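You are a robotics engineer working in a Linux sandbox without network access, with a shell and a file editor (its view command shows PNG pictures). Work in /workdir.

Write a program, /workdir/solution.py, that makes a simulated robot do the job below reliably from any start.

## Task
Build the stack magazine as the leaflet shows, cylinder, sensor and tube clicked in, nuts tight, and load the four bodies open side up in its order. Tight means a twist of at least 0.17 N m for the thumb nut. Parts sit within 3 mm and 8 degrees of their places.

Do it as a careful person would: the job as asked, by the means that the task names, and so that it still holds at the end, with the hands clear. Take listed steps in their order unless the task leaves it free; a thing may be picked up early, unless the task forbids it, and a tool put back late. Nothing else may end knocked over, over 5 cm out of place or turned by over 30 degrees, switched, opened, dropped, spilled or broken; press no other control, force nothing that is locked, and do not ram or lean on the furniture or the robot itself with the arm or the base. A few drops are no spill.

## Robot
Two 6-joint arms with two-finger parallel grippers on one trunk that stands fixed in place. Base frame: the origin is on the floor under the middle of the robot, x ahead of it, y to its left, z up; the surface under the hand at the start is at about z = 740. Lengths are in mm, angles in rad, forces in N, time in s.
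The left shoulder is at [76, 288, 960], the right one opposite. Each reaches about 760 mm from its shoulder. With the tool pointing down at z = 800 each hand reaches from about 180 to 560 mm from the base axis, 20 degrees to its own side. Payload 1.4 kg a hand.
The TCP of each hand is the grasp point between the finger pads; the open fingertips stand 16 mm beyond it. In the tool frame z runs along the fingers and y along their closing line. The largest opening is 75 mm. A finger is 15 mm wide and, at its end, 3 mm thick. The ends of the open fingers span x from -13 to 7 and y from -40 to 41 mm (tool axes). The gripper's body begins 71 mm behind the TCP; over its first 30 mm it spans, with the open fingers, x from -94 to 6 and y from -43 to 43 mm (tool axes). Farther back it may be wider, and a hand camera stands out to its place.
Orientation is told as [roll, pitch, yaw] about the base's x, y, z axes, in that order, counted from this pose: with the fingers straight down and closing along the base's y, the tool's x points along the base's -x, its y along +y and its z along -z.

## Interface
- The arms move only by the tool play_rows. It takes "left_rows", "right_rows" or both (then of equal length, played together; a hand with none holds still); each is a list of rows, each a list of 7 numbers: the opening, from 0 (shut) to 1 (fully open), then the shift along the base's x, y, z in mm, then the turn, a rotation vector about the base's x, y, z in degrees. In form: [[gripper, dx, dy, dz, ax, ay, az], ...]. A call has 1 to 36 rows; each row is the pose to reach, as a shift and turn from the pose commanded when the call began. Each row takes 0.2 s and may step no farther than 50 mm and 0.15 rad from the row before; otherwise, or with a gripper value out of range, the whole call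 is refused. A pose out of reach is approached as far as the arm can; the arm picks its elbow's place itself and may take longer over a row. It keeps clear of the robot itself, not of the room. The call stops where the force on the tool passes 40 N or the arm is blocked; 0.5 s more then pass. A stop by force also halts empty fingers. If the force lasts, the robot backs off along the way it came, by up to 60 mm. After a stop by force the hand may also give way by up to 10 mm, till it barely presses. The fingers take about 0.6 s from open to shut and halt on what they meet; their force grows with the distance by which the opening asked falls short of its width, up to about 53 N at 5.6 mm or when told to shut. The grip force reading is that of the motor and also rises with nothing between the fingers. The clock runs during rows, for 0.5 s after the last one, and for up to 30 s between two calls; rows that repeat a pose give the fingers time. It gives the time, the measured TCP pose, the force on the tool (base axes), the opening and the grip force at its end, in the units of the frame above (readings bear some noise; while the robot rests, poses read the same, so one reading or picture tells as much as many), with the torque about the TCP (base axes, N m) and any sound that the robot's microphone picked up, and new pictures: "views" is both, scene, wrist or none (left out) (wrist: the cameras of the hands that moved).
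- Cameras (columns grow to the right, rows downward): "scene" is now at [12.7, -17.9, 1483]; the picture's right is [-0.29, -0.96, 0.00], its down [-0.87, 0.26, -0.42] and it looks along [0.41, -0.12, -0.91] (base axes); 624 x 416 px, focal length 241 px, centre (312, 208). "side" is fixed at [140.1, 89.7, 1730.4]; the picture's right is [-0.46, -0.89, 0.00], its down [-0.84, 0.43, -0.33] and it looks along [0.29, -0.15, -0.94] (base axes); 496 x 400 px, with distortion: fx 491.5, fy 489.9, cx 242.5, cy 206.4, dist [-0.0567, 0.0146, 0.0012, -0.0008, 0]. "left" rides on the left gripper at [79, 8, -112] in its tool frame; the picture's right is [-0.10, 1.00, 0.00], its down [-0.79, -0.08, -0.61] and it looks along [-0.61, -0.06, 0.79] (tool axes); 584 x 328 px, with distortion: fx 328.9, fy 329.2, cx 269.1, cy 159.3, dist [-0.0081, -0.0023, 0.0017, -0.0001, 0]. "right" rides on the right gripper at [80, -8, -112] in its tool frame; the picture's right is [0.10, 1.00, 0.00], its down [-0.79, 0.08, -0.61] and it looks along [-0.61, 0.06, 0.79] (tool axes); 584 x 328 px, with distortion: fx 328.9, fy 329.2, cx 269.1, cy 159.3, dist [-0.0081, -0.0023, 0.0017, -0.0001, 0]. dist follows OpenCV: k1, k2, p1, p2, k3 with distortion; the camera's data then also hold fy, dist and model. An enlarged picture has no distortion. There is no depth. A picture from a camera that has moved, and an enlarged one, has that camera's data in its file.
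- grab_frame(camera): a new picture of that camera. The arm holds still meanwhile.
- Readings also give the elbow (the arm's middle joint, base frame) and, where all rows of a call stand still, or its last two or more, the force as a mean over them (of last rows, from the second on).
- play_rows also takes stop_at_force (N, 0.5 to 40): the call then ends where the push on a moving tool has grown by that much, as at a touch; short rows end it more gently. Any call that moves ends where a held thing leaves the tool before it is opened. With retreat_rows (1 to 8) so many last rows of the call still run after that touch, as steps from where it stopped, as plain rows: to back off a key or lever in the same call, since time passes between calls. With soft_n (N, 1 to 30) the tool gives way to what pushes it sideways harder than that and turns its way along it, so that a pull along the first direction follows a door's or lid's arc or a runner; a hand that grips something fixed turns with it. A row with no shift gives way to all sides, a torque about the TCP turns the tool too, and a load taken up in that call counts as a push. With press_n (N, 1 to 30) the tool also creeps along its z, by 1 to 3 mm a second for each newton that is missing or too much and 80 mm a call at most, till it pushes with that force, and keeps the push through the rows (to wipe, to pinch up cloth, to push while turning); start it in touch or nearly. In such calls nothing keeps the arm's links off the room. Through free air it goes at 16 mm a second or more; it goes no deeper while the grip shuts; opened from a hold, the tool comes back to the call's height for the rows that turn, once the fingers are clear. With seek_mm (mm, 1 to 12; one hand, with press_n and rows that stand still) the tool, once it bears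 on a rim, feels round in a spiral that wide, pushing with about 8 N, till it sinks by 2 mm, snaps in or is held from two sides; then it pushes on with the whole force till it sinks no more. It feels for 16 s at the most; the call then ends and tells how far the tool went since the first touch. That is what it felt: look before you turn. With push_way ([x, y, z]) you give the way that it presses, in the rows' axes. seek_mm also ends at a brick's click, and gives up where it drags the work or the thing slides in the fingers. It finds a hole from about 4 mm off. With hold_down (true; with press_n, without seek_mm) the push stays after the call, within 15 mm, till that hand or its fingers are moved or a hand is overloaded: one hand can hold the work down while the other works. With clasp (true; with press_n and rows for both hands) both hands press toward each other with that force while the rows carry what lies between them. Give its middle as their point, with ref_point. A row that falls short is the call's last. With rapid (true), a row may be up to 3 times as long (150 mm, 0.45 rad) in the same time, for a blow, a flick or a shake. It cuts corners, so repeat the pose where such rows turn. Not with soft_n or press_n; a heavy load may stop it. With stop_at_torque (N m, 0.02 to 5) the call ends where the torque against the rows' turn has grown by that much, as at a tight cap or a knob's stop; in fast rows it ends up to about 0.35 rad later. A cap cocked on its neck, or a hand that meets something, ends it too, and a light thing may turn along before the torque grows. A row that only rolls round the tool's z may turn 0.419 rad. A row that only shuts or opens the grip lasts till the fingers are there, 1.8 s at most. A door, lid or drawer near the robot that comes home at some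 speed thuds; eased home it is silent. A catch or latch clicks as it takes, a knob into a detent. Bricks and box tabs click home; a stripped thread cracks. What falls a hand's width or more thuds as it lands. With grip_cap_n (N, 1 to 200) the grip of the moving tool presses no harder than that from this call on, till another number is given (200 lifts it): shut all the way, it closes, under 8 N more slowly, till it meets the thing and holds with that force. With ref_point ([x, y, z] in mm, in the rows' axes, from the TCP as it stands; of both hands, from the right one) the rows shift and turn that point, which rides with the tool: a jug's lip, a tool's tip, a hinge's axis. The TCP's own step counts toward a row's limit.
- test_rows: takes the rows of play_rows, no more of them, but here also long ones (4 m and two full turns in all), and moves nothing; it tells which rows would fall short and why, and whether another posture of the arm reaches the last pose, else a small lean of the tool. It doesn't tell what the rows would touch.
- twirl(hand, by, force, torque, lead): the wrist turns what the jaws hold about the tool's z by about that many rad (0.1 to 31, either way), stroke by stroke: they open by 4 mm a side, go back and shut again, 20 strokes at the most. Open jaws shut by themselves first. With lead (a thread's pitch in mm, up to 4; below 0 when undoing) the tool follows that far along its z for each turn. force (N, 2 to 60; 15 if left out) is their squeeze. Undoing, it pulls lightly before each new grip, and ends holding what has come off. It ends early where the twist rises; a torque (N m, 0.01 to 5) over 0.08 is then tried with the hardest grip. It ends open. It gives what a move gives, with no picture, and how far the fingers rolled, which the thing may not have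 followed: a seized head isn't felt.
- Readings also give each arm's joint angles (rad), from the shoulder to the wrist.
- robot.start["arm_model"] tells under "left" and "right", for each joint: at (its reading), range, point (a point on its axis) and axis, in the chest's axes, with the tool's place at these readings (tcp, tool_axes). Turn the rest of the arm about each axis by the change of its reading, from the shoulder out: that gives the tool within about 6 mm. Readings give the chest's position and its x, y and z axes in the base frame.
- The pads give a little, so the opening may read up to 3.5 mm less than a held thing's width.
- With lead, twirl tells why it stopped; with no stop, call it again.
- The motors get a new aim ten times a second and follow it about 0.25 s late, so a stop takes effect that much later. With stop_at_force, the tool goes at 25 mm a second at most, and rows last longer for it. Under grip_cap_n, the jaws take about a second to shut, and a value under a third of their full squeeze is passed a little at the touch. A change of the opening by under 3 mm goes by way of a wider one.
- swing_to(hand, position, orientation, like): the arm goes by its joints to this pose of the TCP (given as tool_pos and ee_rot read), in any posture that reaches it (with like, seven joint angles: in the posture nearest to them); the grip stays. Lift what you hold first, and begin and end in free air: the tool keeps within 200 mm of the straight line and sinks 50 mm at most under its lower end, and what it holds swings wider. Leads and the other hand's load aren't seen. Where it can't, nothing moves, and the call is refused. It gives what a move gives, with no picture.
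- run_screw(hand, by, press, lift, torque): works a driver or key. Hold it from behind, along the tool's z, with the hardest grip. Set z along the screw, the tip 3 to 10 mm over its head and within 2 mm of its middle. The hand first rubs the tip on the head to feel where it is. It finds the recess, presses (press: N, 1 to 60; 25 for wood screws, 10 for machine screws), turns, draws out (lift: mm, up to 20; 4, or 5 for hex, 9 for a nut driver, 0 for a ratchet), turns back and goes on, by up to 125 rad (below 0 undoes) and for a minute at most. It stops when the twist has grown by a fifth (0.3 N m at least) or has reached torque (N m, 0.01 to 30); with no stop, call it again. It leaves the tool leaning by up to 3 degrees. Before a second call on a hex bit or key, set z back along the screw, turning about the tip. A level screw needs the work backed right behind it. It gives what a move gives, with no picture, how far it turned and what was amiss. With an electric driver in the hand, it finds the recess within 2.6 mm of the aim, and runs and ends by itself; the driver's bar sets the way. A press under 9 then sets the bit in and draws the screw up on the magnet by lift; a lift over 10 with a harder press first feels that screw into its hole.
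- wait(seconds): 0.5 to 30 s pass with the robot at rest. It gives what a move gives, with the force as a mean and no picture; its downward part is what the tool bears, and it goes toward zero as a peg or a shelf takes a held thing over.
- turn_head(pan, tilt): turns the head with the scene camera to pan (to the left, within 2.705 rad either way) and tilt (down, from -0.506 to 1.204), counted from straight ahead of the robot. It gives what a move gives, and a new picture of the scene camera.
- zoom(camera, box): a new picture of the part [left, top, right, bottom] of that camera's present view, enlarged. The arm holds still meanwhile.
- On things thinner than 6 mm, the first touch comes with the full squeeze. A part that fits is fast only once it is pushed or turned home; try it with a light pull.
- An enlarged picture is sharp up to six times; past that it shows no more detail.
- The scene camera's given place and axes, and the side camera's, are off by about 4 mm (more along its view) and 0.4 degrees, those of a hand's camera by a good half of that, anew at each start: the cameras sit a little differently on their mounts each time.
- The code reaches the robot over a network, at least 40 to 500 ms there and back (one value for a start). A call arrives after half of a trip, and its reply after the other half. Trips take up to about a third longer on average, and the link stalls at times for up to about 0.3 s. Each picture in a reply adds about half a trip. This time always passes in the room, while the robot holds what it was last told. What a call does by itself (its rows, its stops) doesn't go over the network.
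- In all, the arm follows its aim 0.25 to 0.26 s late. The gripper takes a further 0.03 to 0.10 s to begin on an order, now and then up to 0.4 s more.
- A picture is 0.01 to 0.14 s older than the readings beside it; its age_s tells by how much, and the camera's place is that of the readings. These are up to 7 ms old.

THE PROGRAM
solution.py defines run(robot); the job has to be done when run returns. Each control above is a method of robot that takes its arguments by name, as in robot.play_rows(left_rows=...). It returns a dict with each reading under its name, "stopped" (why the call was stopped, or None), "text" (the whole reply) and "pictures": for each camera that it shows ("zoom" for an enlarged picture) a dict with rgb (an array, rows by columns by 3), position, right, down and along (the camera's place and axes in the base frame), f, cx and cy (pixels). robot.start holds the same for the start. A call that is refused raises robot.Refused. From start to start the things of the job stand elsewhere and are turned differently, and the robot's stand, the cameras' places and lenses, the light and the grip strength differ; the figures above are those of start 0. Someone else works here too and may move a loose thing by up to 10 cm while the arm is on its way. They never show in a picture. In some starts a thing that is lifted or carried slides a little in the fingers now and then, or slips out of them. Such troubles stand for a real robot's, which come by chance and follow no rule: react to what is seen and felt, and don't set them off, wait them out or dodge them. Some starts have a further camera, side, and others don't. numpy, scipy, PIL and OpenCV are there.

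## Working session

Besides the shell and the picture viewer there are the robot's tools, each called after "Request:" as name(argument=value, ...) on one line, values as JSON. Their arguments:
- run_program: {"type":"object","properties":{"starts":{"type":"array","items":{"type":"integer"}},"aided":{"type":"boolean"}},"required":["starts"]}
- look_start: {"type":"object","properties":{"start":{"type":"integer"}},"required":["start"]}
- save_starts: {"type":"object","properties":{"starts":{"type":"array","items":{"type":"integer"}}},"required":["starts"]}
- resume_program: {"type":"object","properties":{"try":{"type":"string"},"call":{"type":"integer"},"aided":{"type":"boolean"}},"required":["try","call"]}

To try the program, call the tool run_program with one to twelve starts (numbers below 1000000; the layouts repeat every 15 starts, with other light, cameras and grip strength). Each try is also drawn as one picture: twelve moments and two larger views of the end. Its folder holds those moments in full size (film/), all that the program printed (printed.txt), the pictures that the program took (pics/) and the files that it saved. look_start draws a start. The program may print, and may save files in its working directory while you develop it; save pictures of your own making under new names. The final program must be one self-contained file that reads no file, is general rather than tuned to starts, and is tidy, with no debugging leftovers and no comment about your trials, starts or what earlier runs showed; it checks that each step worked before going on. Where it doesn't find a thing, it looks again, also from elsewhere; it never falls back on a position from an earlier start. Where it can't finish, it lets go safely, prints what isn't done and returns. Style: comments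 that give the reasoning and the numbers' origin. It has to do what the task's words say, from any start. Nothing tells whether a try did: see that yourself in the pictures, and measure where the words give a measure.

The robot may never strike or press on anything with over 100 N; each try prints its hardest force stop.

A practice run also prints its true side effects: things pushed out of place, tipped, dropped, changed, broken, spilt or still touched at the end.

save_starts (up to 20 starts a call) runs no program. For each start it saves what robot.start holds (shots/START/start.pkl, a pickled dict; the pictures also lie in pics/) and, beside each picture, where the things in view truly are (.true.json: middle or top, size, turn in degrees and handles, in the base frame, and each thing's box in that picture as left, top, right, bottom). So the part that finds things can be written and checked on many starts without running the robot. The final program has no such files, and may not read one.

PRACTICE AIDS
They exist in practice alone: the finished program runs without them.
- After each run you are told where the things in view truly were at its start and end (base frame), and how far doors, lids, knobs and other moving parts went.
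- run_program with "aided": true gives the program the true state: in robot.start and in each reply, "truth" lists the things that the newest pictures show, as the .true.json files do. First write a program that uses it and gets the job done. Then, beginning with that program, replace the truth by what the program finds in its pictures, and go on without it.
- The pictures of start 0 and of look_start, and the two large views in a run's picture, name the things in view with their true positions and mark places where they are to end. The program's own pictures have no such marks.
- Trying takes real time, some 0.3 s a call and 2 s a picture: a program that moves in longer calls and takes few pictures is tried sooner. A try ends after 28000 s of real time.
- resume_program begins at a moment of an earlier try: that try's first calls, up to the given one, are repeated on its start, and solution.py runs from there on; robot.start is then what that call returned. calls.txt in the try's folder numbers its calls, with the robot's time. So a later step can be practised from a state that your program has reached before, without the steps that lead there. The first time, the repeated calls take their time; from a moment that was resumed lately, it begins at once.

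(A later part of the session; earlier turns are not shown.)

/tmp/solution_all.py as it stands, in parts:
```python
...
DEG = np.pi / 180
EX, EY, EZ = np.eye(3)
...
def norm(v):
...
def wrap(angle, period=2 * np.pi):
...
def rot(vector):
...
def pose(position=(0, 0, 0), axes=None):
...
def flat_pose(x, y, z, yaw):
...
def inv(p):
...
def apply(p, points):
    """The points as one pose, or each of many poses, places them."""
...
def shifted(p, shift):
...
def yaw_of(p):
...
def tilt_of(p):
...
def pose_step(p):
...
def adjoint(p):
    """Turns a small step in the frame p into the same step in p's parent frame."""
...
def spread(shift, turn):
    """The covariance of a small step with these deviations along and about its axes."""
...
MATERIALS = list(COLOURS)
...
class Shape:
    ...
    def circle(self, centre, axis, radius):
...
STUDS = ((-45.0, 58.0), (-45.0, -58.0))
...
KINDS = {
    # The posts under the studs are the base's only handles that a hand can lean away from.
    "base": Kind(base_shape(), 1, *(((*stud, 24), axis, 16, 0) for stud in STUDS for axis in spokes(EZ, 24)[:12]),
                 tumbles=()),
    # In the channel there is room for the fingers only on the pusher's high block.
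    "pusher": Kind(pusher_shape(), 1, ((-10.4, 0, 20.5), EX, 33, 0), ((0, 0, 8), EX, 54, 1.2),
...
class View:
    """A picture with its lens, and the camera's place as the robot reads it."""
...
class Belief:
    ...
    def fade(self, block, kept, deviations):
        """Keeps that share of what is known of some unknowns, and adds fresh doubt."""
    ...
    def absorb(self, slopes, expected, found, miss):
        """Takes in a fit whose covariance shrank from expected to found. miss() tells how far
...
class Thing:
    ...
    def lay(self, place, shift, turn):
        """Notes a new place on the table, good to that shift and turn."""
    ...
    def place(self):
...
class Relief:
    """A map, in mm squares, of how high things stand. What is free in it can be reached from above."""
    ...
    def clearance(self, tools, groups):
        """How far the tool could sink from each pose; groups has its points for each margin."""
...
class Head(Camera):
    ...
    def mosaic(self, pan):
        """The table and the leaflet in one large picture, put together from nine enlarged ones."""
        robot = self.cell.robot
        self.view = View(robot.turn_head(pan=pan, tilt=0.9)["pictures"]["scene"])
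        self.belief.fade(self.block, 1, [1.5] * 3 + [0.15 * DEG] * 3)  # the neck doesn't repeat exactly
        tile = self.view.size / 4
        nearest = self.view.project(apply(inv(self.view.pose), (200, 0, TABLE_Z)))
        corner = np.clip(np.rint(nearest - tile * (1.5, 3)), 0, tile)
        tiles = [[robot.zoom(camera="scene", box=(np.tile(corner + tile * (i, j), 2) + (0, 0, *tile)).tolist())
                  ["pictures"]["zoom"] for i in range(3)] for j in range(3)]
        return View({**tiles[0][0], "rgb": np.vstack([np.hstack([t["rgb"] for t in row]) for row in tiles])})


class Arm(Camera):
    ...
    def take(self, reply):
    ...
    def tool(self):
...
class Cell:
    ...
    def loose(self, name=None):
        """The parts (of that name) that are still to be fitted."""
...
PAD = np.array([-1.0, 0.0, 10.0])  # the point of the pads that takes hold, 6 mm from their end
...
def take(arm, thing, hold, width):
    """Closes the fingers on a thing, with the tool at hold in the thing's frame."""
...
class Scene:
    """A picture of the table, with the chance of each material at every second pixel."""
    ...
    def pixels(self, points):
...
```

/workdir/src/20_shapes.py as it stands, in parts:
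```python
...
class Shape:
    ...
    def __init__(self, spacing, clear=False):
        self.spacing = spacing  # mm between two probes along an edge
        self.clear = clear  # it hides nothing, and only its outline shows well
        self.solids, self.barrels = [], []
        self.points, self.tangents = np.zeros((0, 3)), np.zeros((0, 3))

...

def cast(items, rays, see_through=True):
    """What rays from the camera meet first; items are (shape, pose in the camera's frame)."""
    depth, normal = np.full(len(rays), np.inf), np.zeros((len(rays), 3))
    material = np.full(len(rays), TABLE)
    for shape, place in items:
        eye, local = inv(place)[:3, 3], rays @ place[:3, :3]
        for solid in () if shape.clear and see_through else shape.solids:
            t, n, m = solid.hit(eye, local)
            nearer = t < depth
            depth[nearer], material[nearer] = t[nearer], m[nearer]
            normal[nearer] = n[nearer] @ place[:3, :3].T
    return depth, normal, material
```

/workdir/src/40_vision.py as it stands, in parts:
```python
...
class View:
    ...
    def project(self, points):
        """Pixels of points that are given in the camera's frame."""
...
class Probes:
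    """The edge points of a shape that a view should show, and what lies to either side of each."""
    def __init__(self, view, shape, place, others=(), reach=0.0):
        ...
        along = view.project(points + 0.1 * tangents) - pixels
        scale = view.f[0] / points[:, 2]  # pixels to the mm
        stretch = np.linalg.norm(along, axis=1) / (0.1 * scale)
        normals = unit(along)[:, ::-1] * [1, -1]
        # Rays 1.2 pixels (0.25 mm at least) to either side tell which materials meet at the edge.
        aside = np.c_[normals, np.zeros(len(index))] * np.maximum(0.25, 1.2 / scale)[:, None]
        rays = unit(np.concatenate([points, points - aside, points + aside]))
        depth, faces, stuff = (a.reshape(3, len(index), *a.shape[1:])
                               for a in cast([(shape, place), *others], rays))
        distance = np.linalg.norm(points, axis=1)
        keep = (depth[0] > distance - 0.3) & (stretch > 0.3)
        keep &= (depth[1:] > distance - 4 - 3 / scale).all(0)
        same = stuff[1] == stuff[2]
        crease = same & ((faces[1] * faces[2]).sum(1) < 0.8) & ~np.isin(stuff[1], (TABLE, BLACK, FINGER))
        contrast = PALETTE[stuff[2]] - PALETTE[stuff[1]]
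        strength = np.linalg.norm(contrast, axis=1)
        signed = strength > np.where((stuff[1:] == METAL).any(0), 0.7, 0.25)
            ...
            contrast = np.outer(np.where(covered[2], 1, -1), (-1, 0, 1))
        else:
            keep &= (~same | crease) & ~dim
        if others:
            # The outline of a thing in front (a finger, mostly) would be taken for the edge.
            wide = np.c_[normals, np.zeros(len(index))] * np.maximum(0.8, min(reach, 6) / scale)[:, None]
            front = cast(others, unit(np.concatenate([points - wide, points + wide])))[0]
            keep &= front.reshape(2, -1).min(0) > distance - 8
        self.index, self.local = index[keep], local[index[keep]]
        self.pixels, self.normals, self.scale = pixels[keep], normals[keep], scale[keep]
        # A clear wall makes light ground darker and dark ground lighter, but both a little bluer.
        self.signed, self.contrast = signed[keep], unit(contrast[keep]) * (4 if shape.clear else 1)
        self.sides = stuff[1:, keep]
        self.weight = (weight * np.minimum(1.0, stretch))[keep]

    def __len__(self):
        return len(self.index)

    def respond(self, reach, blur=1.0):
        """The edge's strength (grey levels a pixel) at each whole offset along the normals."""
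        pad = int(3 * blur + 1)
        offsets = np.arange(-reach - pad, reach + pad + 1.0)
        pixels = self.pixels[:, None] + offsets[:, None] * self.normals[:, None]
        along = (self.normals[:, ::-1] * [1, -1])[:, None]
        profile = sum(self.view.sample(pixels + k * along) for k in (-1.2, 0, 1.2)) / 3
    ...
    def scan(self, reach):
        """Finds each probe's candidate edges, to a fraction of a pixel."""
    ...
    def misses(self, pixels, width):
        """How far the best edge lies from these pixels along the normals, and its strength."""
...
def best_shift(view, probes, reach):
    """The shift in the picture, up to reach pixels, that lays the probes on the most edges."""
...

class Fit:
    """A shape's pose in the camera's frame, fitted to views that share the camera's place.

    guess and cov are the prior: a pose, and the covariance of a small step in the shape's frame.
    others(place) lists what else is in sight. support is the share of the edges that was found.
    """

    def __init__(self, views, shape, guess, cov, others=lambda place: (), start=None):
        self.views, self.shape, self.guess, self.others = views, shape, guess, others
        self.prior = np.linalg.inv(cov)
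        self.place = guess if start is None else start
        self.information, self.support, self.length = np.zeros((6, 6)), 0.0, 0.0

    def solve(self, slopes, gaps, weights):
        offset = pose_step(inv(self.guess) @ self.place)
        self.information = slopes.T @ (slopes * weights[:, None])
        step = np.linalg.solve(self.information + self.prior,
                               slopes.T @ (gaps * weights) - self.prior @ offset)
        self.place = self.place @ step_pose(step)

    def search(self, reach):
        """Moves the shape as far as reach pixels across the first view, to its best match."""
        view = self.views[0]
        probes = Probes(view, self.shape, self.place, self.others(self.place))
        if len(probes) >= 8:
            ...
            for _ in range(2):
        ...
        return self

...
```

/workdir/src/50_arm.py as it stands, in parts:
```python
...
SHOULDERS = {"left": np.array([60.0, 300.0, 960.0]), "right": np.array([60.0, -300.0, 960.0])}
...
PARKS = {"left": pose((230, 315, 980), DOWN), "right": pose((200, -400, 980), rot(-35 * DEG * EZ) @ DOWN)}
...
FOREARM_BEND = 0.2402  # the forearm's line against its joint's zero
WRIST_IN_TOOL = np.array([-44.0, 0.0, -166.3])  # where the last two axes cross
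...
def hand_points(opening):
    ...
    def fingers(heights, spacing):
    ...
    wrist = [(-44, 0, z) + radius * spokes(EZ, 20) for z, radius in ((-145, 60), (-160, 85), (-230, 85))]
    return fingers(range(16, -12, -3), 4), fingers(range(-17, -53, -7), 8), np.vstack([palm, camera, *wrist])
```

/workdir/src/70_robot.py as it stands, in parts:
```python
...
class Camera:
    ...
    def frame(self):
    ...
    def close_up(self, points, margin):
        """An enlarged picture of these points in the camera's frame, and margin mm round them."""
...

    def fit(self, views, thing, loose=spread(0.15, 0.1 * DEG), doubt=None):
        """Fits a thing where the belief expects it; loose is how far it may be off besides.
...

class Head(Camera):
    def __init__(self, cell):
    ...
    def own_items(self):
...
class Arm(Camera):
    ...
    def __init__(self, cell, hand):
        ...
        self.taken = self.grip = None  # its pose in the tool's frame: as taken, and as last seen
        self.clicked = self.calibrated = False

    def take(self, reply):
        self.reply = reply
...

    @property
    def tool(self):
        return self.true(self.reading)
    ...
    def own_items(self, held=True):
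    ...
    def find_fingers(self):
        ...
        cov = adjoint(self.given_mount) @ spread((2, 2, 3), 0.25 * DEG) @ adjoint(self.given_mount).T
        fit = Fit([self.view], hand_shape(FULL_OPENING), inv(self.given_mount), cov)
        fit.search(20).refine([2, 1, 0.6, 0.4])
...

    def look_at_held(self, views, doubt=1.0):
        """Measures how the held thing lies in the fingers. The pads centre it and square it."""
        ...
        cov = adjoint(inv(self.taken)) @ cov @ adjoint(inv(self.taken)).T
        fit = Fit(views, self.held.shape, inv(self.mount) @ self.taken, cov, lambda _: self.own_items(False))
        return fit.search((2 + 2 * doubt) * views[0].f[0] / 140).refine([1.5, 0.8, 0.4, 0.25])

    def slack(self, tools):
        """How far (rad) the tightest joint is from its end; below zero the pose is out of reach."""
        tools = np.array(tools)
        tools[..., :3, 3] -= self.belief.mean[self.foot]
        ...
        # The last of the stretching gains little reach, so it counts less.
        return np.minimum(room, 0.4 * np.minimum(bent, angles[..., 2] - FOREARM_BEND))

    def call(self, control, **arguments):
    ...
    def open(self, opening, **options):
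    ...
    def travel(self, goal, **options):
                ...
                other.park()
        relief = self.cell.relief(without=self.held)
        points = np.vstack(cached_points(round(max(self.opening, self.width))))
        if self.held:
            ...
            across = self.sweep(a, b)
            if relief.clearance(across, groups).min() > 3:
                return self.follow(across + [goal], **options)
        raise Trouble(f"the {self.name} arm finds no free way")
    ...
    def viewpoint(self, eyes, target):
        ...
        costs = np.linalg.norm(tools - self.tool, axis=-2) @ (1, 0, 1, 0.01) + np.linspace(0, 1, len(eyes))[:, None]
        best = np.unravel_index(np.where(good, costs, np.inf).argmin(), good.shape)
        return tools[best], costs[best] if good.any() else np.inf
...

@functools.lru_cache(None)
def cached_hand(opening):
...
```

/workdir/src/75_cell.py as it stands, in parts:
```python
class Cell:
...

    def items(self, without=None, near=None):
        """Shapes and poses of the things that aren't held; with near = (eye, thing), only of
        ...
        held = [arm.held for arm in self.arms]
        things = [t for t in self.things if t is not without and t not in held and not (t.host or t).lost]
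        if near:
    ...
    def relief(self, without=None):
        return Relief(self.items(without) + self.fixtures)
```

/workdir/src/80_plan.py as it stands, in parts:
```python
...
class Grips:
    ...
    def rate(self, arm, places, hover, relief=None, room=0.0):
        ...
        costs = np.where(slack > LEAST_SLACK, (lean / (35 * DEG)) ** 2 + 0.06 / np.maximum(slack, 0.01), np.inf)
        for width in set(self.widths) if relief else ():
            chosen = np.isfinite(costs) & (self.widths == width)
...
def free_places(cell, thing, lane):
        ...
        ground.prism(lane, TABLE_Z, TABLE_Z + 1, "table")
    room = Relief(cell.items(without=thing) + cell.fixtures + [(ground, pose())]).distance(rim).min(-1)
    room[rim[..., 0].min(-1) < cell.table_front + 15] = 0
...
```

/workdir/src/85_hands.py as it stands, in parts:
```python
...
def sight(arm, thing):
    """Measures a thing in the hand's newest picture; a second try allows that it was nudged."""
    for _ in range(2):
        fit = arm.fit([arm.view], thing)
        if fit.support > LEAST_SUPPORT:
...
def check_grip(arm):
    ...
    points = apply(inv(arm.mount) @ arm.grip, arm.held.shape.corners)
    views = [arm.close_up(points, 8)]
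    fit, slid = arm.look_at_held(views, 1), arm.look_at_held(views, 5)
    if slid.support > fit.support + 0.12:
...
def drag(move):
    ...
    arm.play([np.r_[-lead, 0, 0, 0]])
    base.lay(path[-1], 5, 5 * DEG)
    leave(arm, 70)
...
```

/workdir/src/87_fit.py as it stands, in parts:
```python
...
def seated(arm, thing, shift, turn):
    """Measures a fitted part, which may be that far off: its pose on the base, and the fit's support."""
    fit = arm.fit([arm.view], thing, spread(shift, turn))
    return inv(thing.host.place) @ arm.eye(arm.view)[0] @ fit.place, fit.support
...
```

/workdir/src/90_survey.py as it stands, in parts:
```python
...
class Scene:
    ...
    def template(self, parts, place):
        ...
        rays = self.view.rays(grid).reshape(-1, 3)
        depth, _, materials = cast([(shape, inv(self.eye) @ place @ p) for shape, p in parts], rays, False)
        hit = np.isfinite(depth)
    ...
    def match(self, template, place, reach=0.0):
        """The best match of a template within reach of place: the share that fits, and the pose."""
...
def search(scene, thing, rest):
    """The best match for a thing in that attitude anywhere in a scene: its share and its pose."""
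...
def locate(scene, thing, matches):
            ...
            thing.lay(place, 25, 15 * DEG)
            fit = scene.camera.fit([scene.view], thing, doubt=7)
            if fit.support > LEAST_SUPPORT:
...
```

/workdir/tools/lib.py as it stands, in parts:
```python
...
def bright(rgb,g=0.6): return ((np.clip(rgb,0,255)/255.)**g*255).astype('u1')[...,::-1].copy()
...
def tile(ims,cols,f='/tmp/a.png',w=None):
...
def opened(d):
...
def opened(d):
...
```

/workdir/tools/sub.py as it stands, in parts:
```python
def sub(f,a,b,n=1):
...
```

View /tmp/a.png

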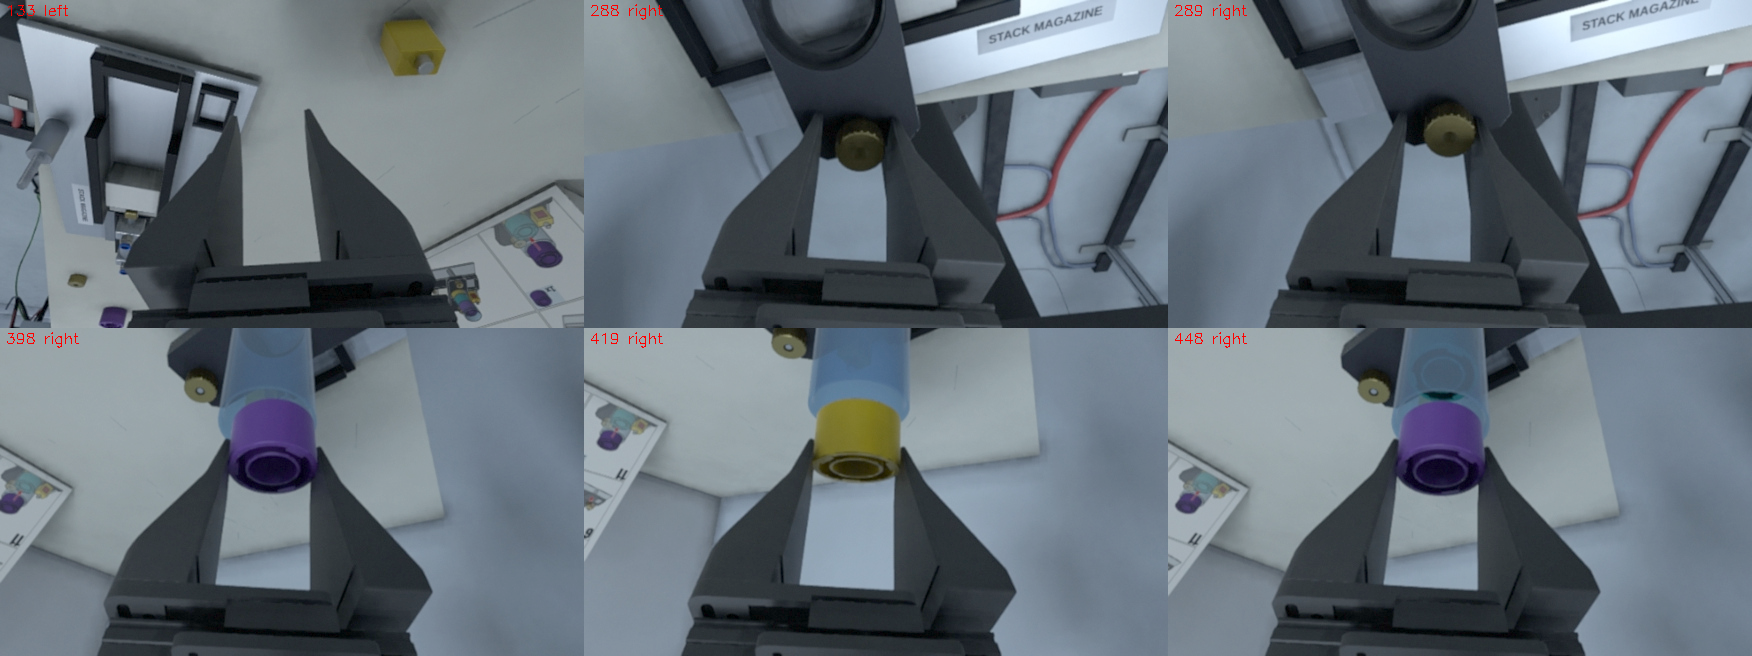

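```bash
cd /workdir; export OMP_NUM_THREADS=1; grep -n "\.length\|see_through\|\.sides\|\.index\|start=" src/*.py | grep -v MATERIALS.index | cut -c1-140; cat > /tmp/e1.py <<'E'
exec(open('/workdir/tools/sub.py').read())
f='src/20_shapes.py'
sub(f,'''def cast(items, rays, see_through=True):''','''def cast(items, rays):''')
sub(f,'''for solid in () if shape.clear and see_through else shape.solids:''','''for solid in shape.solids:''')
sub(f,'''self.clear = clear  # it hides nothing, and only its outline shows well''','''self.clear = clear  # only its outline shows well, and what is behind it shows through faintly''')
f='src/90_survey.py'
sub(f,"for shape, p in parts], rays, False)","for shape, p in parts], rays)")
f='src/40_vision.py'
sub(f,'''cast([(shape, place), *others], rays))''','''cast(others if shape.clear else [(shape, place), *others], rays))''')
sub(f,'''        self.index, self.local = index[keep], local[index[keep]]
''','''        self.local = local[index[keep]]
''')
sub(f,'''        self.sides = stuff[1:, keep]
''','')
sub(f,'''    def __len__(self):
        return len(self.index)
''','''    def __len__(self):
        return len(self.local)

    def extend(self, more, offset):
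        """Takes in the probes of another shape, which has the pose offset in this one's frame."""
        more.local = apply(offset, more.local)
        for name in ("local", "pixels", "normals", "scale", "signed", "contrast", "weight"):
            setattr(self, name, np.concatenate([getattr(self, name), getattr(more, name)]))
''')
s=open(f).read()
a=s.index('class Fit:'); b=s.index('    def solve(')
s=s[:a]+'''class Fit:
    """A shape's pose in the camera's frame, fitted to a view.

    guess and cov are the prior: a pose, and the covariance of a small step in the shape's frame.
    joined lists shapes that are fast to it and their poses in its frame; others(place) lists what
    else is in sight. support is the share of the edges that was found.
    """

    def __init__(self, view, shape, guess, cov, others=lambda place: [], joined=()):
        self.view, self.shape, self.guess, self.others, self.joined = view, shape, guess, others, joined
        self.prior = np.linalg.inv(cov)
        self.place, self.information, self.support = guess, np.zeros((6, 6)), 0.0

    def probes(self, place, reach=0.0):
        items = [(shape, place @ offset) for shape, offset in self.joined]
        probes = Probes(self.view, self.shape, place, items + self.others(place), reach)
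        for k, (_, offset) in enumerate(self.joined):
            rest = [(self.shape, place), *items[:k], *items[k + 1:], *self.others(place)]
            probes.extend(Probes(self.view, *items[k], rest, reach), offset)
        return probes

'''+s[b:]
a=s.index('    def search(self, reach):'); b=s.index('    @property\n    def cov')
s=s[:a]+'''    def search(self, reach, turns=((0, 0, 0),)):
        """Moves the shape as far as reach pixels across the view, and by one of these turns, to its best match."""
        starts = [self.guess @ pose(axes=rot(turn)) for turn in turns]
        found = [(*best_shift(self.view, probes, reach), probes, start)
                 for probes, start in zip(map(self.probes, starts), starts) if len(probes) >= 8]
        if found:
            shift, _, probes, self.place = max(found, key=lambda match: match[1])
            for _ in range(2):
                moved = self.view.project(apply(self.place, probes.local)) - probes.pixels
                self.solve(probes.slopes(self.place), ((shift - moved) * probes.normals).sum(1),
                           np.full(len(probes), 4.0 / len(probes)))
        return self

    def refine(self, widths):
        """Draws the shape onto the edges that lie within each of these widths (mm) in turn."""
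        for width in widths:
            probes = self.probes(self.place, 4)
            if len(probes) < 8:
                self.support = 0.0
                break
            probes.scan(int(min(40, 2.5 * width * np.median(probes.scale) + 3)))
            band = np.maximum(width * probes.scale, 0.8)
            # An edge is good to about 0.3 pixels, the model to 0.15 mm; six neighbours share their errors.
            variance = 6 * (0.3 ** 2 + (max(0.15, 0.3 * width) * probes.scale) ** 2)
            for _ in range(3):
                gaps, strength = probes.misses(self.view.project(apply(self.place, probes.local)), band)
                trust = strength / (strength + 6) / (1 + (gaps / (0.7 * band)) ** 2) ** 2
                self.solve(probes.slopes(self.place), gaps, probes.weight * trust / variance)
            found = (strength > 0) & (np.abs(gaps) < np.maximum(0.6 * probes.scale, 1.0))
            self.support = float(np.average(found, weights=probes.weight ** 2))
        return self

'''+s[b:]
open(f,'w').write(s)

f='src/70_robot.py'
s=open(f).read()
a=s.index('    def fit(self, views'); b=s.index('class Head(')
s=s[:a]+'''    def fit(self, view, thing, loose=spread(0.15, 0.1 * DEG), doubt=None):
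        """Fits a thing where the belief expects it; loose is how far it may be off besides.
        It is sought within doubt mm, or as far off and as much turned as the belief allows."""
        eye, eye_slopes = self.eye(view)
        guess, back = inv(eye) @ thing.place, inv(thing.place)
        slopes = adjoint(back) @ (thing.slopes() - eye_slopes)
        cov = slopes @ self.belief.cov @ slopes.T + loose
        joined = [seat.part for seat in self.cell.seats if seat.done and seat.part.host is thing]
        others = [(shape, back @ place) for shape, place in self.cell.items([thing, *joined], (eye[:3, 3], thing))]
        fit = Fit(view, thing.shape, guess, cov, lambda place: [(shape, place @ p) for shape, p in others] + self.own_items(),
                  [(part.shape, part.seat) for part in joined])
        fit.slopes, fit.expected, fit.thing = slopes, cov, thing
        up, step = back[:3, 2], 6 / thing.kind.radius  # a step turns the thing's ends by 6 mm
        steps = 0 if doubt else min(round(2.5 * np.sqrt(up @ cov[3:, 3:] @ up) / step), 9)
        doubt = doubt or 3 * np.sqrt(np.linalg.eigvalsh(cov[:3, :3]).max()) + 2
        fit.search(doubt * view.f[0] / max(guess[2, 3], 60), np.outer(np.arange(-steps, steps + 1) * step, up))
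        return fit.refine([width for width in (4, 2.5, 1.5, 0.8, 0.4) if width < max(2, doubt / 3)])

    def believe(self, fit):
        def miss():
            return pose_step(inv(fit.thing.place) @ self.eye(fit.view)[0] @ fit.place)

        self.belief.absorb(fit.slopes, fit.expected, fit.cov, miss)


'''+s[b:]
open(f,'w').write(s)
sub(f,"Fit([self.view], hand_shape","Fit(self.view, hand_shape")
sub(f,"def look_at_held(self, views, doubt=1.0):","def look_at_held(self, view, doubt):")
sub(f,"fit = Fit(views, self.held","fit = Fit(view, self.held")
sub(f,"* views[0].f[0] / 140)","* view.f[0] / 140)")
sub(f,'''        """How far (rad) the tightest joint is from its end; below zero the pose is out of reach."""''',
'''        """How far (rad) the tightest joint is from its end; below zero the pose is out of reach.
        Each 2 mm of room beside the robot's own body count as 0.01 rad."""''')
sub(f,'''        return np.minimum(room, 0.4 * np.minimum(bent, angles[..., 2] - FOREARM_BEND))
''','''        room = np.minimum(room, 0.4 * np.minimum(bent, angles[..., 2] - FOREARM_BEND))
        return np.minimum(room, 0.05 + trunk_room(self.name, tools) / 200)

    def dislike(self, tools):
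        """A cost for poses like those at which something went wrong, so that a new try differs."""
        cost = np.zeros(np.shape(tools)[:-2])
        for mishap in self.mishaps:
            far = ((tools - mishap)[..., :2, 3] ** 2).sum(-1) / 50 ** 2
            turned = ((tools - mishap)[..., :3, :3] ** 2).sum((-1, -2)) / 0.5 ** 2
            cost += np.exp(-far - turned)
        return cost
''')
sub(f,'''        self.clicked = self.calibrated = False
''','''        self.clicked = self.calibrated = False
        self.errand, self.mishaps = PARKS[hand], []  # where it last went, and where that ended in trouble
''')
sub(f,'''        relief = self.cell.relief(without=self.held)
        points =''','''        self.errand = goal
        relief = self.cell.relief(without=self.held)
        points =''')
sub(f,'''            if relief.clearance(across, groups).min() > 3:
                return''','''            trunk = trunk_room(self.name, across)
            if relief.clearance(across, groups).min() > 3 and trunk.min() > min(0, trunk[0], trunk[-1]) - 3:
                return''')
sub(f,'''        best = np.unravel_index(''','''        costs += 3 * self.dislike(tools)
        best = np.unravel_index(''')
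f='src/50_arm.py'
sub(f,'''@functools.lru''' if 0 else '''    return fingers(range(16, -12, -3), 4), fingers(range(-17, -53, -7), 8), np.vstack([palm, camera, *wrist])
''','''    return fingers(range(16, -12, -3), 4), fingers(range(-17, -53, -7), 8), np.vstack([palm, camera, *wrist])


def trunk_room(hand, tools):
    """How far the hand's corners are from where the robot would refuse to go: from the plate that
    it stands on, the arm's own foot and the head's mast. The sizes were felt out with test_rows."""
    corners = [(0, -40, 10), (0, 40, 10), *itertools.product((-95, 0), (-45, 45), [-70]), (95, 0, -115), WRIST_IN_TOOL]
    x, y, z = np.moveaxis(apply(tools, corners), -1, 0)
    foot = np.hypot(x - SHOULDERS[hand][0], y - SHOULDERS[hand][1])
    return np.minimum(np.maximum(x - 190, z - 910), np.minimum(foot - 75, np.hypot(x, y) - 100)).min(-1)
''')
f='src/75_cell.py'
sub(f,'def items(self, without=None, near=None):','def items(self, without=(), near=None):')
sub(f,'if t is not without and t not in held and','if t not in without and t not in held and')
sub(f,'Relief(self.items(without) + self.fixtures)','Relief(self.items([without]) + self.fixtures)')
f='src/80_plan.py'
sub(f,'cell.items(without=thing)','cell.items([thing])')
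sub(f,'''        for width in set(self.widths) if''','''        costs += arm.dislike(tools)
        for width in set(self.widths) if''')
f='src/85_hands.py'
sub(f,"arm.fit([arm.view], thing)","arm.fit(arm.view, thing)")
sub(f,'''    views = [arm.close_up(points, 8)]
    fit, slid = arm.look_at_held(views, 1), arm.look_at_held(views, 5)''','''    view = arm.close_up(points, 8)
    fit, slid = arm.look_at_held(view, 1), arm.look_at_held(view, 5)''')
sub(f,"base.lay(path[-1], 5, 5 * DEG)","base.lay(path[-1], 8, 8 * DEG)")
sub('src/87_fit.py',"arm.fit([arm.view], thing,","arm.fit(arm.view, thing,")
sub('src/90_survey.py',"fit([scene.view], thing","fit(scene.view, thing")
E
python3 /tmp/e1.py; cat tools/sub.py; tools/build.sh; grep -n "views" src/*.py | cut -c1-120
```

```text
src/20_shapes.py:152:def cast(items, rays, see_through=True):
src/20_shapes.py:158:        for solid in () if shape.clear and see_through else shape.solids:
src/40_vision.py:89:        self.index, self.local = index[keep], local[index[keep]]
src/40_vision.py:93:        self.sides = stuff[1:, keep]
src/40_vision.py:97:        return len(self.index)
src/40_vision.py:161:    def __init__(self, views, shape, guess, cov, others=lambda place: (), start=None):
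src/40_vision.py:165:        self.information, self.support, self.length = np.zeros((6, 6)), 0.0, 0.0
src/40_vision.py:192:                self.support = self.length = 0.0
src/40_vision.py:212:            self.length = float(counts @ np.concatenate(found) * self.shape.spacing / len(sets))
def sub(f,a,b,n=1):
    f=f if f.startswith('/') else '/workdir/'+f
    s=open(f).read(); assert s.count(a)>=1,(f,a); open(f,'w').write(s.replace(a,b) if n==0 else s.replace(a,b,n))
src/70_robot.py:226:                self.play_poses(batch + batch[-1:], origin, views="wrist", **options)
src/70_robot.py:238:        self.play_poses([self.reading_for(shifted(tool, step)) for step in way], self.reading, views
src/70_robot.py:243:        self.play(np.zeros((round(seconds / 0.2), 6)), press_n=force, push_way=way.tolist(), views="
src/87_fit.py:125:        arm.play_poses([arm.reading_for(tool) for tool in (*tools[here::-1], tools[0])], arm.reading, 
```

```bash
cd /workdir; export OMP_NUM_THREADS=1; cat >> tools/lib.py <<'E'
import io
class Stub: pass
def cell_at(start,marks,call):
    robot=Stub(); robot.start=start
    class U(pickle.Unpickler):
        def persistent_load(s,p):
            return {'robot':lambda:robot,'view':lambda:None,'reply':lambda:None,'cls':lambda:globals()[p[1]],'kind':lambda:KINDS[p[1]],'shape':lambda:KINDS[p[1]].shape}[p[0]]()
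    cell=U(io.BytesIO(marks[max(k for k in marks if k<=call)][1])).load()[0]
    for a in cell.arms: a.__dict__.setdefault('mishaps',[])
    return cell
def arm_at(cell,log,call):
    r=log[call][2]; arm=[a for a in cell.arms if a.name in r['pictures']][0]
    for a in cell.arms: a.take(r)
    arm.view=View(r['pictures'][arm.name]); arm.reading=arm.view.pose@inv(arm.given_mount); cell.belief.fade(arm.rest,0,arm.REST); return arm
def stepf(p): s=pose_step(p); return f'{s[:3].round(1)} {(s[3:]/DEG).round(1)}'
def fmt(p): return f'{p[:3,3].round(1)} yaw {yaw_of(p)/DEG:.1f} tilt {tilt_of(p)/DEG:.1f}'
def drawfit(fit,sc=2,g=0.6):
    im=cv2.resize(bright(fit.view.rgb,g),None,fx=sc,fy=sc,interpolation=cv2.INTER_CUBIC); p=fit.probes(fit.place,4)
    for u,s in zip(p.pixels,p.signed):
        c=(u+0.5)*sc-0.5; cv2.circle(im,(int(c[0]*16),int(c[1]*16)),14,(0,0,255) if s else (0,200,0),-1,cv2.LINE_AA,4)
    return im
def mosaic_at(log,call):
    t=[log[call+1+k][2]['pictures']['zoom'] for k in range(9)]
    return View({**t[0],'rgb':np.vstack([np.hstack([x['rgb'] for x in t[3*j:3*j+3]]) for j in range(3)])})
E
cat > /tmp/t1.py <<'E'
exec(open('/workdir/tools/lib.py').read())
import time
start,log,marks=opened('030_start39')
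ims=[]
for c0,zc,cs in ((391,396,(395,397,398,400,404,405,407)),(411,418,(417,419,421)),(440,446,(445,447,448,450,454,455,457,461,462,464,468,470))):
    cell=cell_at(start,marks,c0); arm=arm_at(cell,log,cs[0]); seat=[s for s in cell.seats if not s.done][0]
    th=min(cell.loose(seat.name),key=lambda t:-t.place[1,3] if c0==440 else t.place[1,3]); arm.held=th
    # grip guess: upright part centred
    goal=cell.base.place@shifted(seat.pose,22*EZ); g=inv(arm.tool)@goal; g=pose(PAD-g[:3,:3]@(0,0,20),g[:3,:3]); arm.taken=arm.grip=g
    f=arm.look_at_held(View(log[zc][2]['pictures']['zoom']),2); arm.grip=arm.mount@f.place; print('held',f.support)
    for c in cs:
        if not log[c][2].get('pictures',{}).get('right'): continue
        arm_at(cell,log,c); t=time.time(); fit=arm.fit(arm.view,cell.base); arm.believe(fit)
        print(c,f'{fit.support:.2f}',len(fit.probes(fit.place)),stepf(inv(fit.guess)@fit.place),'| body',(inv(cell.base.place@seat.pose)@arm.tool@arm.grip)[:3,3].round(1),f'{time.time()-t:.1f}s')
        if c in (398,419,448,450): ims.append(drawfit(fit)[:400,200:900])
tile(ims,2)
E
python3 /tmp/t1.py
```

```text
held 0.953705114856674
395 0.78 301 [-0.2  3.1  0.8] [ 0.1  0.2 -0.3] | body [ 0.7 -0.9 24.2] 1.0s
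397 0.68 333 [0.  2.7 0.8] [ 0.2  0.1 -0.1] | body [-2.1 -3.7 10.5] 1.1s
398 0.72 326 [0.6 2.3 0.6] [ 0.1  0.1 -0.1] | body [-2.2 -1.9 12. ] 1.1s
400 0.74 327 [ 1.4  0.1 -0.5] [-0.1  0.1 -0.2] | body [-3.7 -0.5  8.9] 0.8s
404 0.79 346 [0.1 1.6 0.8] [ 0.1  0.1 -0. ] | body [ 0.3 -2.  10.2] 0.8s
405 0.76 316 [-0.3  0.8  0.5] [ 0.   0.2 -0.1] | body [-1.7  0.4 13.2] 0.7s
407 0.78 359 [0.6 1.1 0.3] [0.1 0.1 0. ] | body [-1.2 -0.1  0.5] 0.9s
held 0.9615955022574162
417 0.71 193 [-0.6  0.8  0.8] [0.1 0.1 0.1] | body [ 0.8 -2.7 20.5] 0.5s
419 0.71 191 [0.2 0.5 0.4] [0.  0.1 0. ] | body [-0.8 -0.1 16.3] 0.5s
421 0.69 252 [-0.5  0.1  0.5] [ 0.   0.1 -0. ] | body [ 0.6 -0.4 -0.4] 0.7s
held 0.9484779138698843
445 0.77 345 [ 0.5  0.2 -0.1] [-0.1  0.2  0. ] | body [-0.7  1.1 22.2] 1.2s
447 0.76 346 [-0.6  0.1  0.6] [-0.   0.2  0. ] | body [ 0.6 -1.2 10.9] 1.3s
448 0.75 357 [-0.4  0.3  0.4] [-0.   0.2  0. ] | body [-0.3 -0.  12.3] 1.3s
450 0.72 341 [ 0.9 -0.8 -0.9] [-0.2  0.1  0.1] | body [-1.7  1.5  7.6] 1.4s
454 0.74 346 [-0.   0.8  0.4] [-0.   0.1 -0. ] | body [ 0.2 -0.7 10. ] 1.3s
455 0.73 358 [1.  1.4 0.4] [-0.   0.1 -0.1] | body [-1.5 -0.6 12.2] 1.3s
457 0.73 346 [ 1.2 -0.3 -0.7] [-0.1  0.1  0. ] | body [-1.9  0.6  7.9] 1.3s
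461 0.75 350 [0.2 0.7 0.4] [-0.   0.2 -0. ] | body [ 0.1 -0.1 10.5] 1.3s
462 0.74 353 [-0.2  0.1  0.2] [-0.1  0.2  0. ] | body [-2.   0.5 11.9] 1.3s
464 0.74 346 [ 1.1 -0.4 -0.9] [-0.2  0.1  0. ] | body [-3.6  2.1  9. ] 1.4s
468 0.74 353 [ 0.2 -0.2 -0. ] [-0.   0.1  0. ] | body [-0.2  0.2 14.9] 1.3s
470 0.71 365 [0.5 0.2 0.1] [-0.   0.1 -0. ] | body [ 0.6 -0.2  0.5] 1.5s
```

View /tmp/a.png

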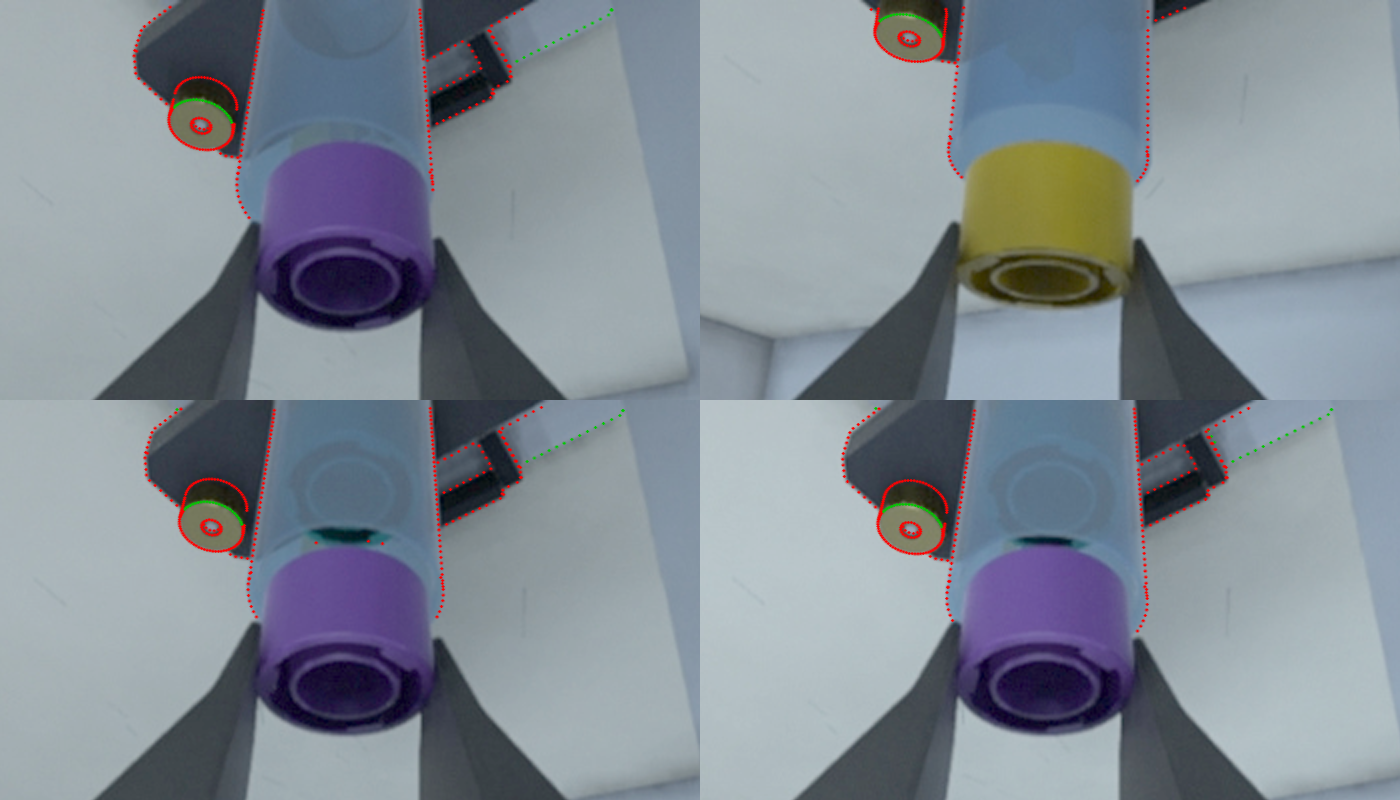

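```bash
cd /workdir; export OMP_NUM_THREADS=1; cat > /tmp/t2.py <<'E'
exec(open('/workdir/tools/lib.py').read())
import time
start,log,marks=opened('030_start39')
cell=cell_at(start,marks,119)
c=[k for k in log if log[k][0]=='turn_head']; print(c)
cell.head.view=View(log[c[2]][2]['pictures']['scene'])
v=mosaic_at(log,c[2]); sc=Scene(cell.head,v); th=[t for t in cell.things if t.name=='sensor'][0]
p=sc.pixels(th.place[:3,3]).astype(int); ims=[]
crop=lambda a,k=1:a[(p[1]-50)//k:(p[1]+50)//k,(p[0]-50)//k:(p[0]+50)//k]
ims.append(cv2.resize(bright(crop(v.rgb),0.8),(400,400),interpolation=cv2.INTER_CUBIC))
for m in ('yellow','metal','red','brass','table'):
    ims.append(cv2.resize(np.repeat((255*crop(sc.chances[MATERIALS.index(m)],2)).astype('u1')[...,None],3,2),(400,400),interpolation=0))
tile(ims,3)
for rest in th.kind.rests:
    s,pl=search(sc,th,rest); th.lay(pl,25,15*DEG); f=cell.head.fit(v,th,doubt=7); print('head',round(s,2),fmt(pl),round(f.support,2))
arm=arm_at(cell,log,133); sc=Scene(arm,arm.view)
for rest in th.kind.rests:
    t=time.time(); s,pl=search(sc,th,rest); th.lay(pl,25,15*DEG); f=arm.fit(arm.view,th,doubt=7); print('hand',round(s,2),fmt(pl),round(f.support,2),round(time.time()-t,1))
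E
python3 /tmp/t2.py
```

```text
[3, 53, 81, 137, 299]
head 0.69 [545.2 242.8 740. ] yaw -168.0 tilt 0.0 0.63
head 0.7 [531.9 237.1 748.3] yaw 116.0 tilt 90.0 0.48
head 0.56 [532.8 237.6 747.7] yaw -60.0 tilt 90.0 0.39
head 0.72 [533.5 234.3 751.7] yaw 32.0 tilt 90.0 0.77
head 0.72 [529.4 240.4 751.7] yaw -168.0 tilt 90.0 0.44
hand 0.7 [545.1 242.3 740. ] yaw 24.0 tilt 0.0 0.57 1.2
hand 0.67 [534.1 249.1 748.3] yaw 52.0 tilt 90.0 0.33 1.1
hand 0.56 [536.2 245.8 747.7] yaw -108.0 tilt 90.0 0.25 1.1
hand 0.69 [532.7 237.3 751.7] yaw 12.0 tilt 90.0 0.28 1.1
hand 0.69 [531.6 249.4 751.7] yaw 136.0 tilt 90.0 0.26 1.5
```

View /tmp/a.png

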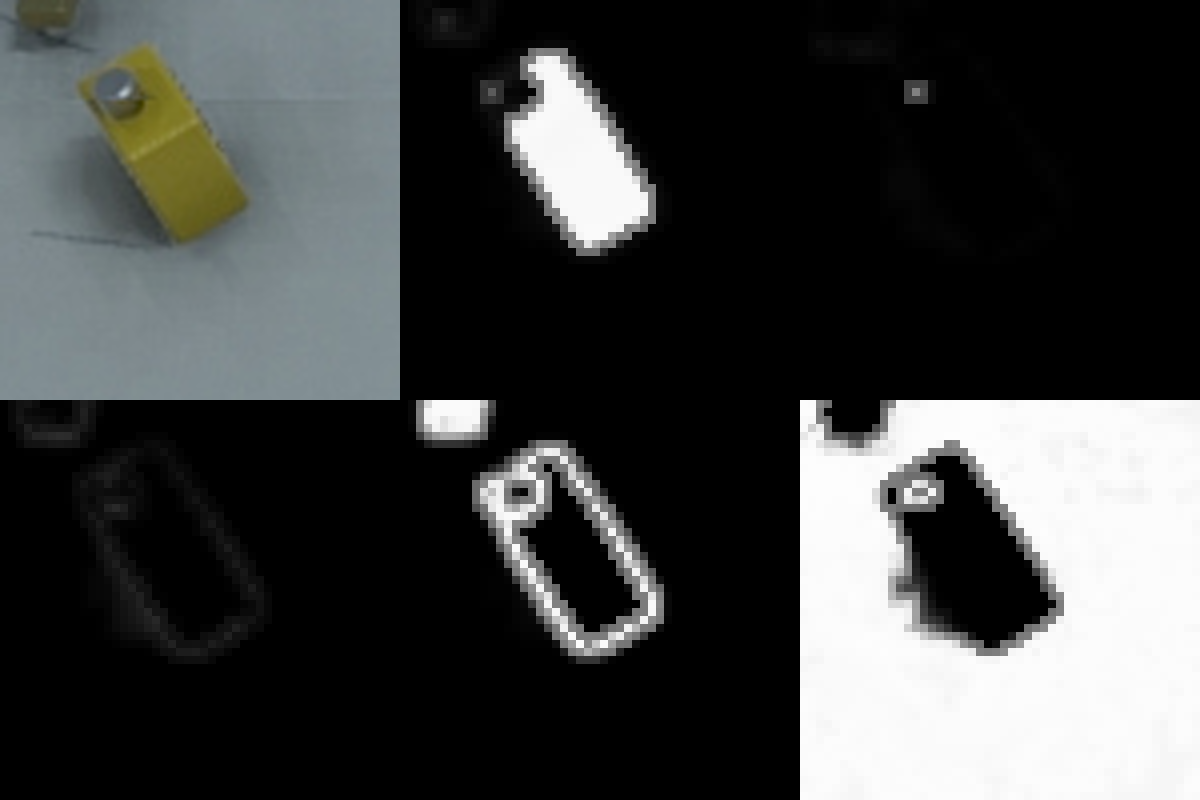

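```bash
cd /workdir; export OMP_NUM_THREADS=1; cat > /tmp/t3.py <<'E'
exec(open('/workdir/tools/lib.py').read())
# trailer constant from observed drags (start pose -> end pose)
D=[((638.2,45,-85.4),(584.1,22.5,-56.8)),((584.1,22.5,-56.8),(503.9,45.1,-67.6)),((503.9,45.1,-67.6),(485,22.6,-55)),((484.5,23.6,-55),(427.1,48.6,-84)),((509.3,22.4,-101.3),(445.5,33.1,-66.6)),((445.5,33.1,-66.6),(394.8,18.4,-46.9))]
for a,b in D:
    A,B=(flat_pose(x,y,740,w*DEG) for x,y,w in (a,b)); post=min(STUDS,key=lambda p:apply(A,(*p,0))[0]); way=apply(B,(*post,0))-apply(A,(*post,0))
    lever=A[:3,:3]@(*post,0); angle=wrap(np.arctan2(lever[1],lever[0])-np.arctan2(way[1],way[0])); out=[]
    for c in (25,35,45,55,65):
        left=2*np.arctan(np.tan(angle/2)*np.exp(-norm(way)*norm(post)/(c**2+norm(post)**2))); out.append(round((left-angle)/DEG))
    print(way.round(),round(angle/DEG),'true turn',round(b[2]-a[2]),out)
E
python3 /tmp/t3.py; python3 - <<'E'
exec(open('/workdir/tools/lib.py').read())
start,log,marks=opened('030_start39')
for c in (73,74,75,76,77):
    n,k,r=log[c]; print(c,[(len(b),np.round(b[-1],1)) for a,b in k.items() if 'rows' in a],r['left_tool_pos'],r['left_ee_rot'],r['left_wrist_force'],r['left_moment'])
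E
```

```text
[-66. -57.   0.] -74 true turn 29 [45, 42, 39, 35, 32]
[-78.  36.   0.] 20 true turn -11 [-13, -12, -12, -11, -10]
[-21. -38.   0.] -76 true turn 13 [27, 25, 22, 20, 18]
[-46.  60.   0.] 49 true turn -29 [-29, -27, -25, -23, -21]
[-87. -27.   0.] -66 true turn 35 [42, 39, 36, 33, 30]
[-53. -40.   0.] -51 true turn 20 [27, 25, 23, 21, 19]
73 [(2, array([0., 0., 0., 0., 0., 0., 0.]))] [427.3, 78.1, 771.5] [-0.047, 0.005, -2.177] [-2.3, 1.7, 1.1] [0.11, 0.24, 0.07]
74 [(22, array([  0. , -23.5, -54.4,   1.6,   1.4,  -1.2,  28.3]))] [404.5, 35.5, 774.0] [-0.04, 0.079, -1.679] [-0.8, 6.3, -1.6] [0.08, 0.19, 0.15]
75 [(1, array([ 0. ,  3.7,  8.2, -0. ,  0. ,  0. ,  0. ]))] [406.2, 37.5, 774.1] [-0.04, 0.059, -1.681] [3.7, -5.0, 0.1] [0.29, 0.09, 0.01]
76 [(2, array([0.3, 0. , 0. , 0. , 0. , 0. , 0. ]))] [406.1, 34.4, 772.9] [-0.037, 0.045, -1.681] [-0.7, 0.3, -0.8] [0.02, -0.04, 0.02]
77 [(8, array([ 0.3,  0.1, -0.1, 69.8,  0. ,  0. ,  0. ]))] [408.2, 32.6, 840.5] [-0.033, 0.042, -1.68] [-0.3, 0.3, -1.5] [0.0, -0.02, 0.0]
```

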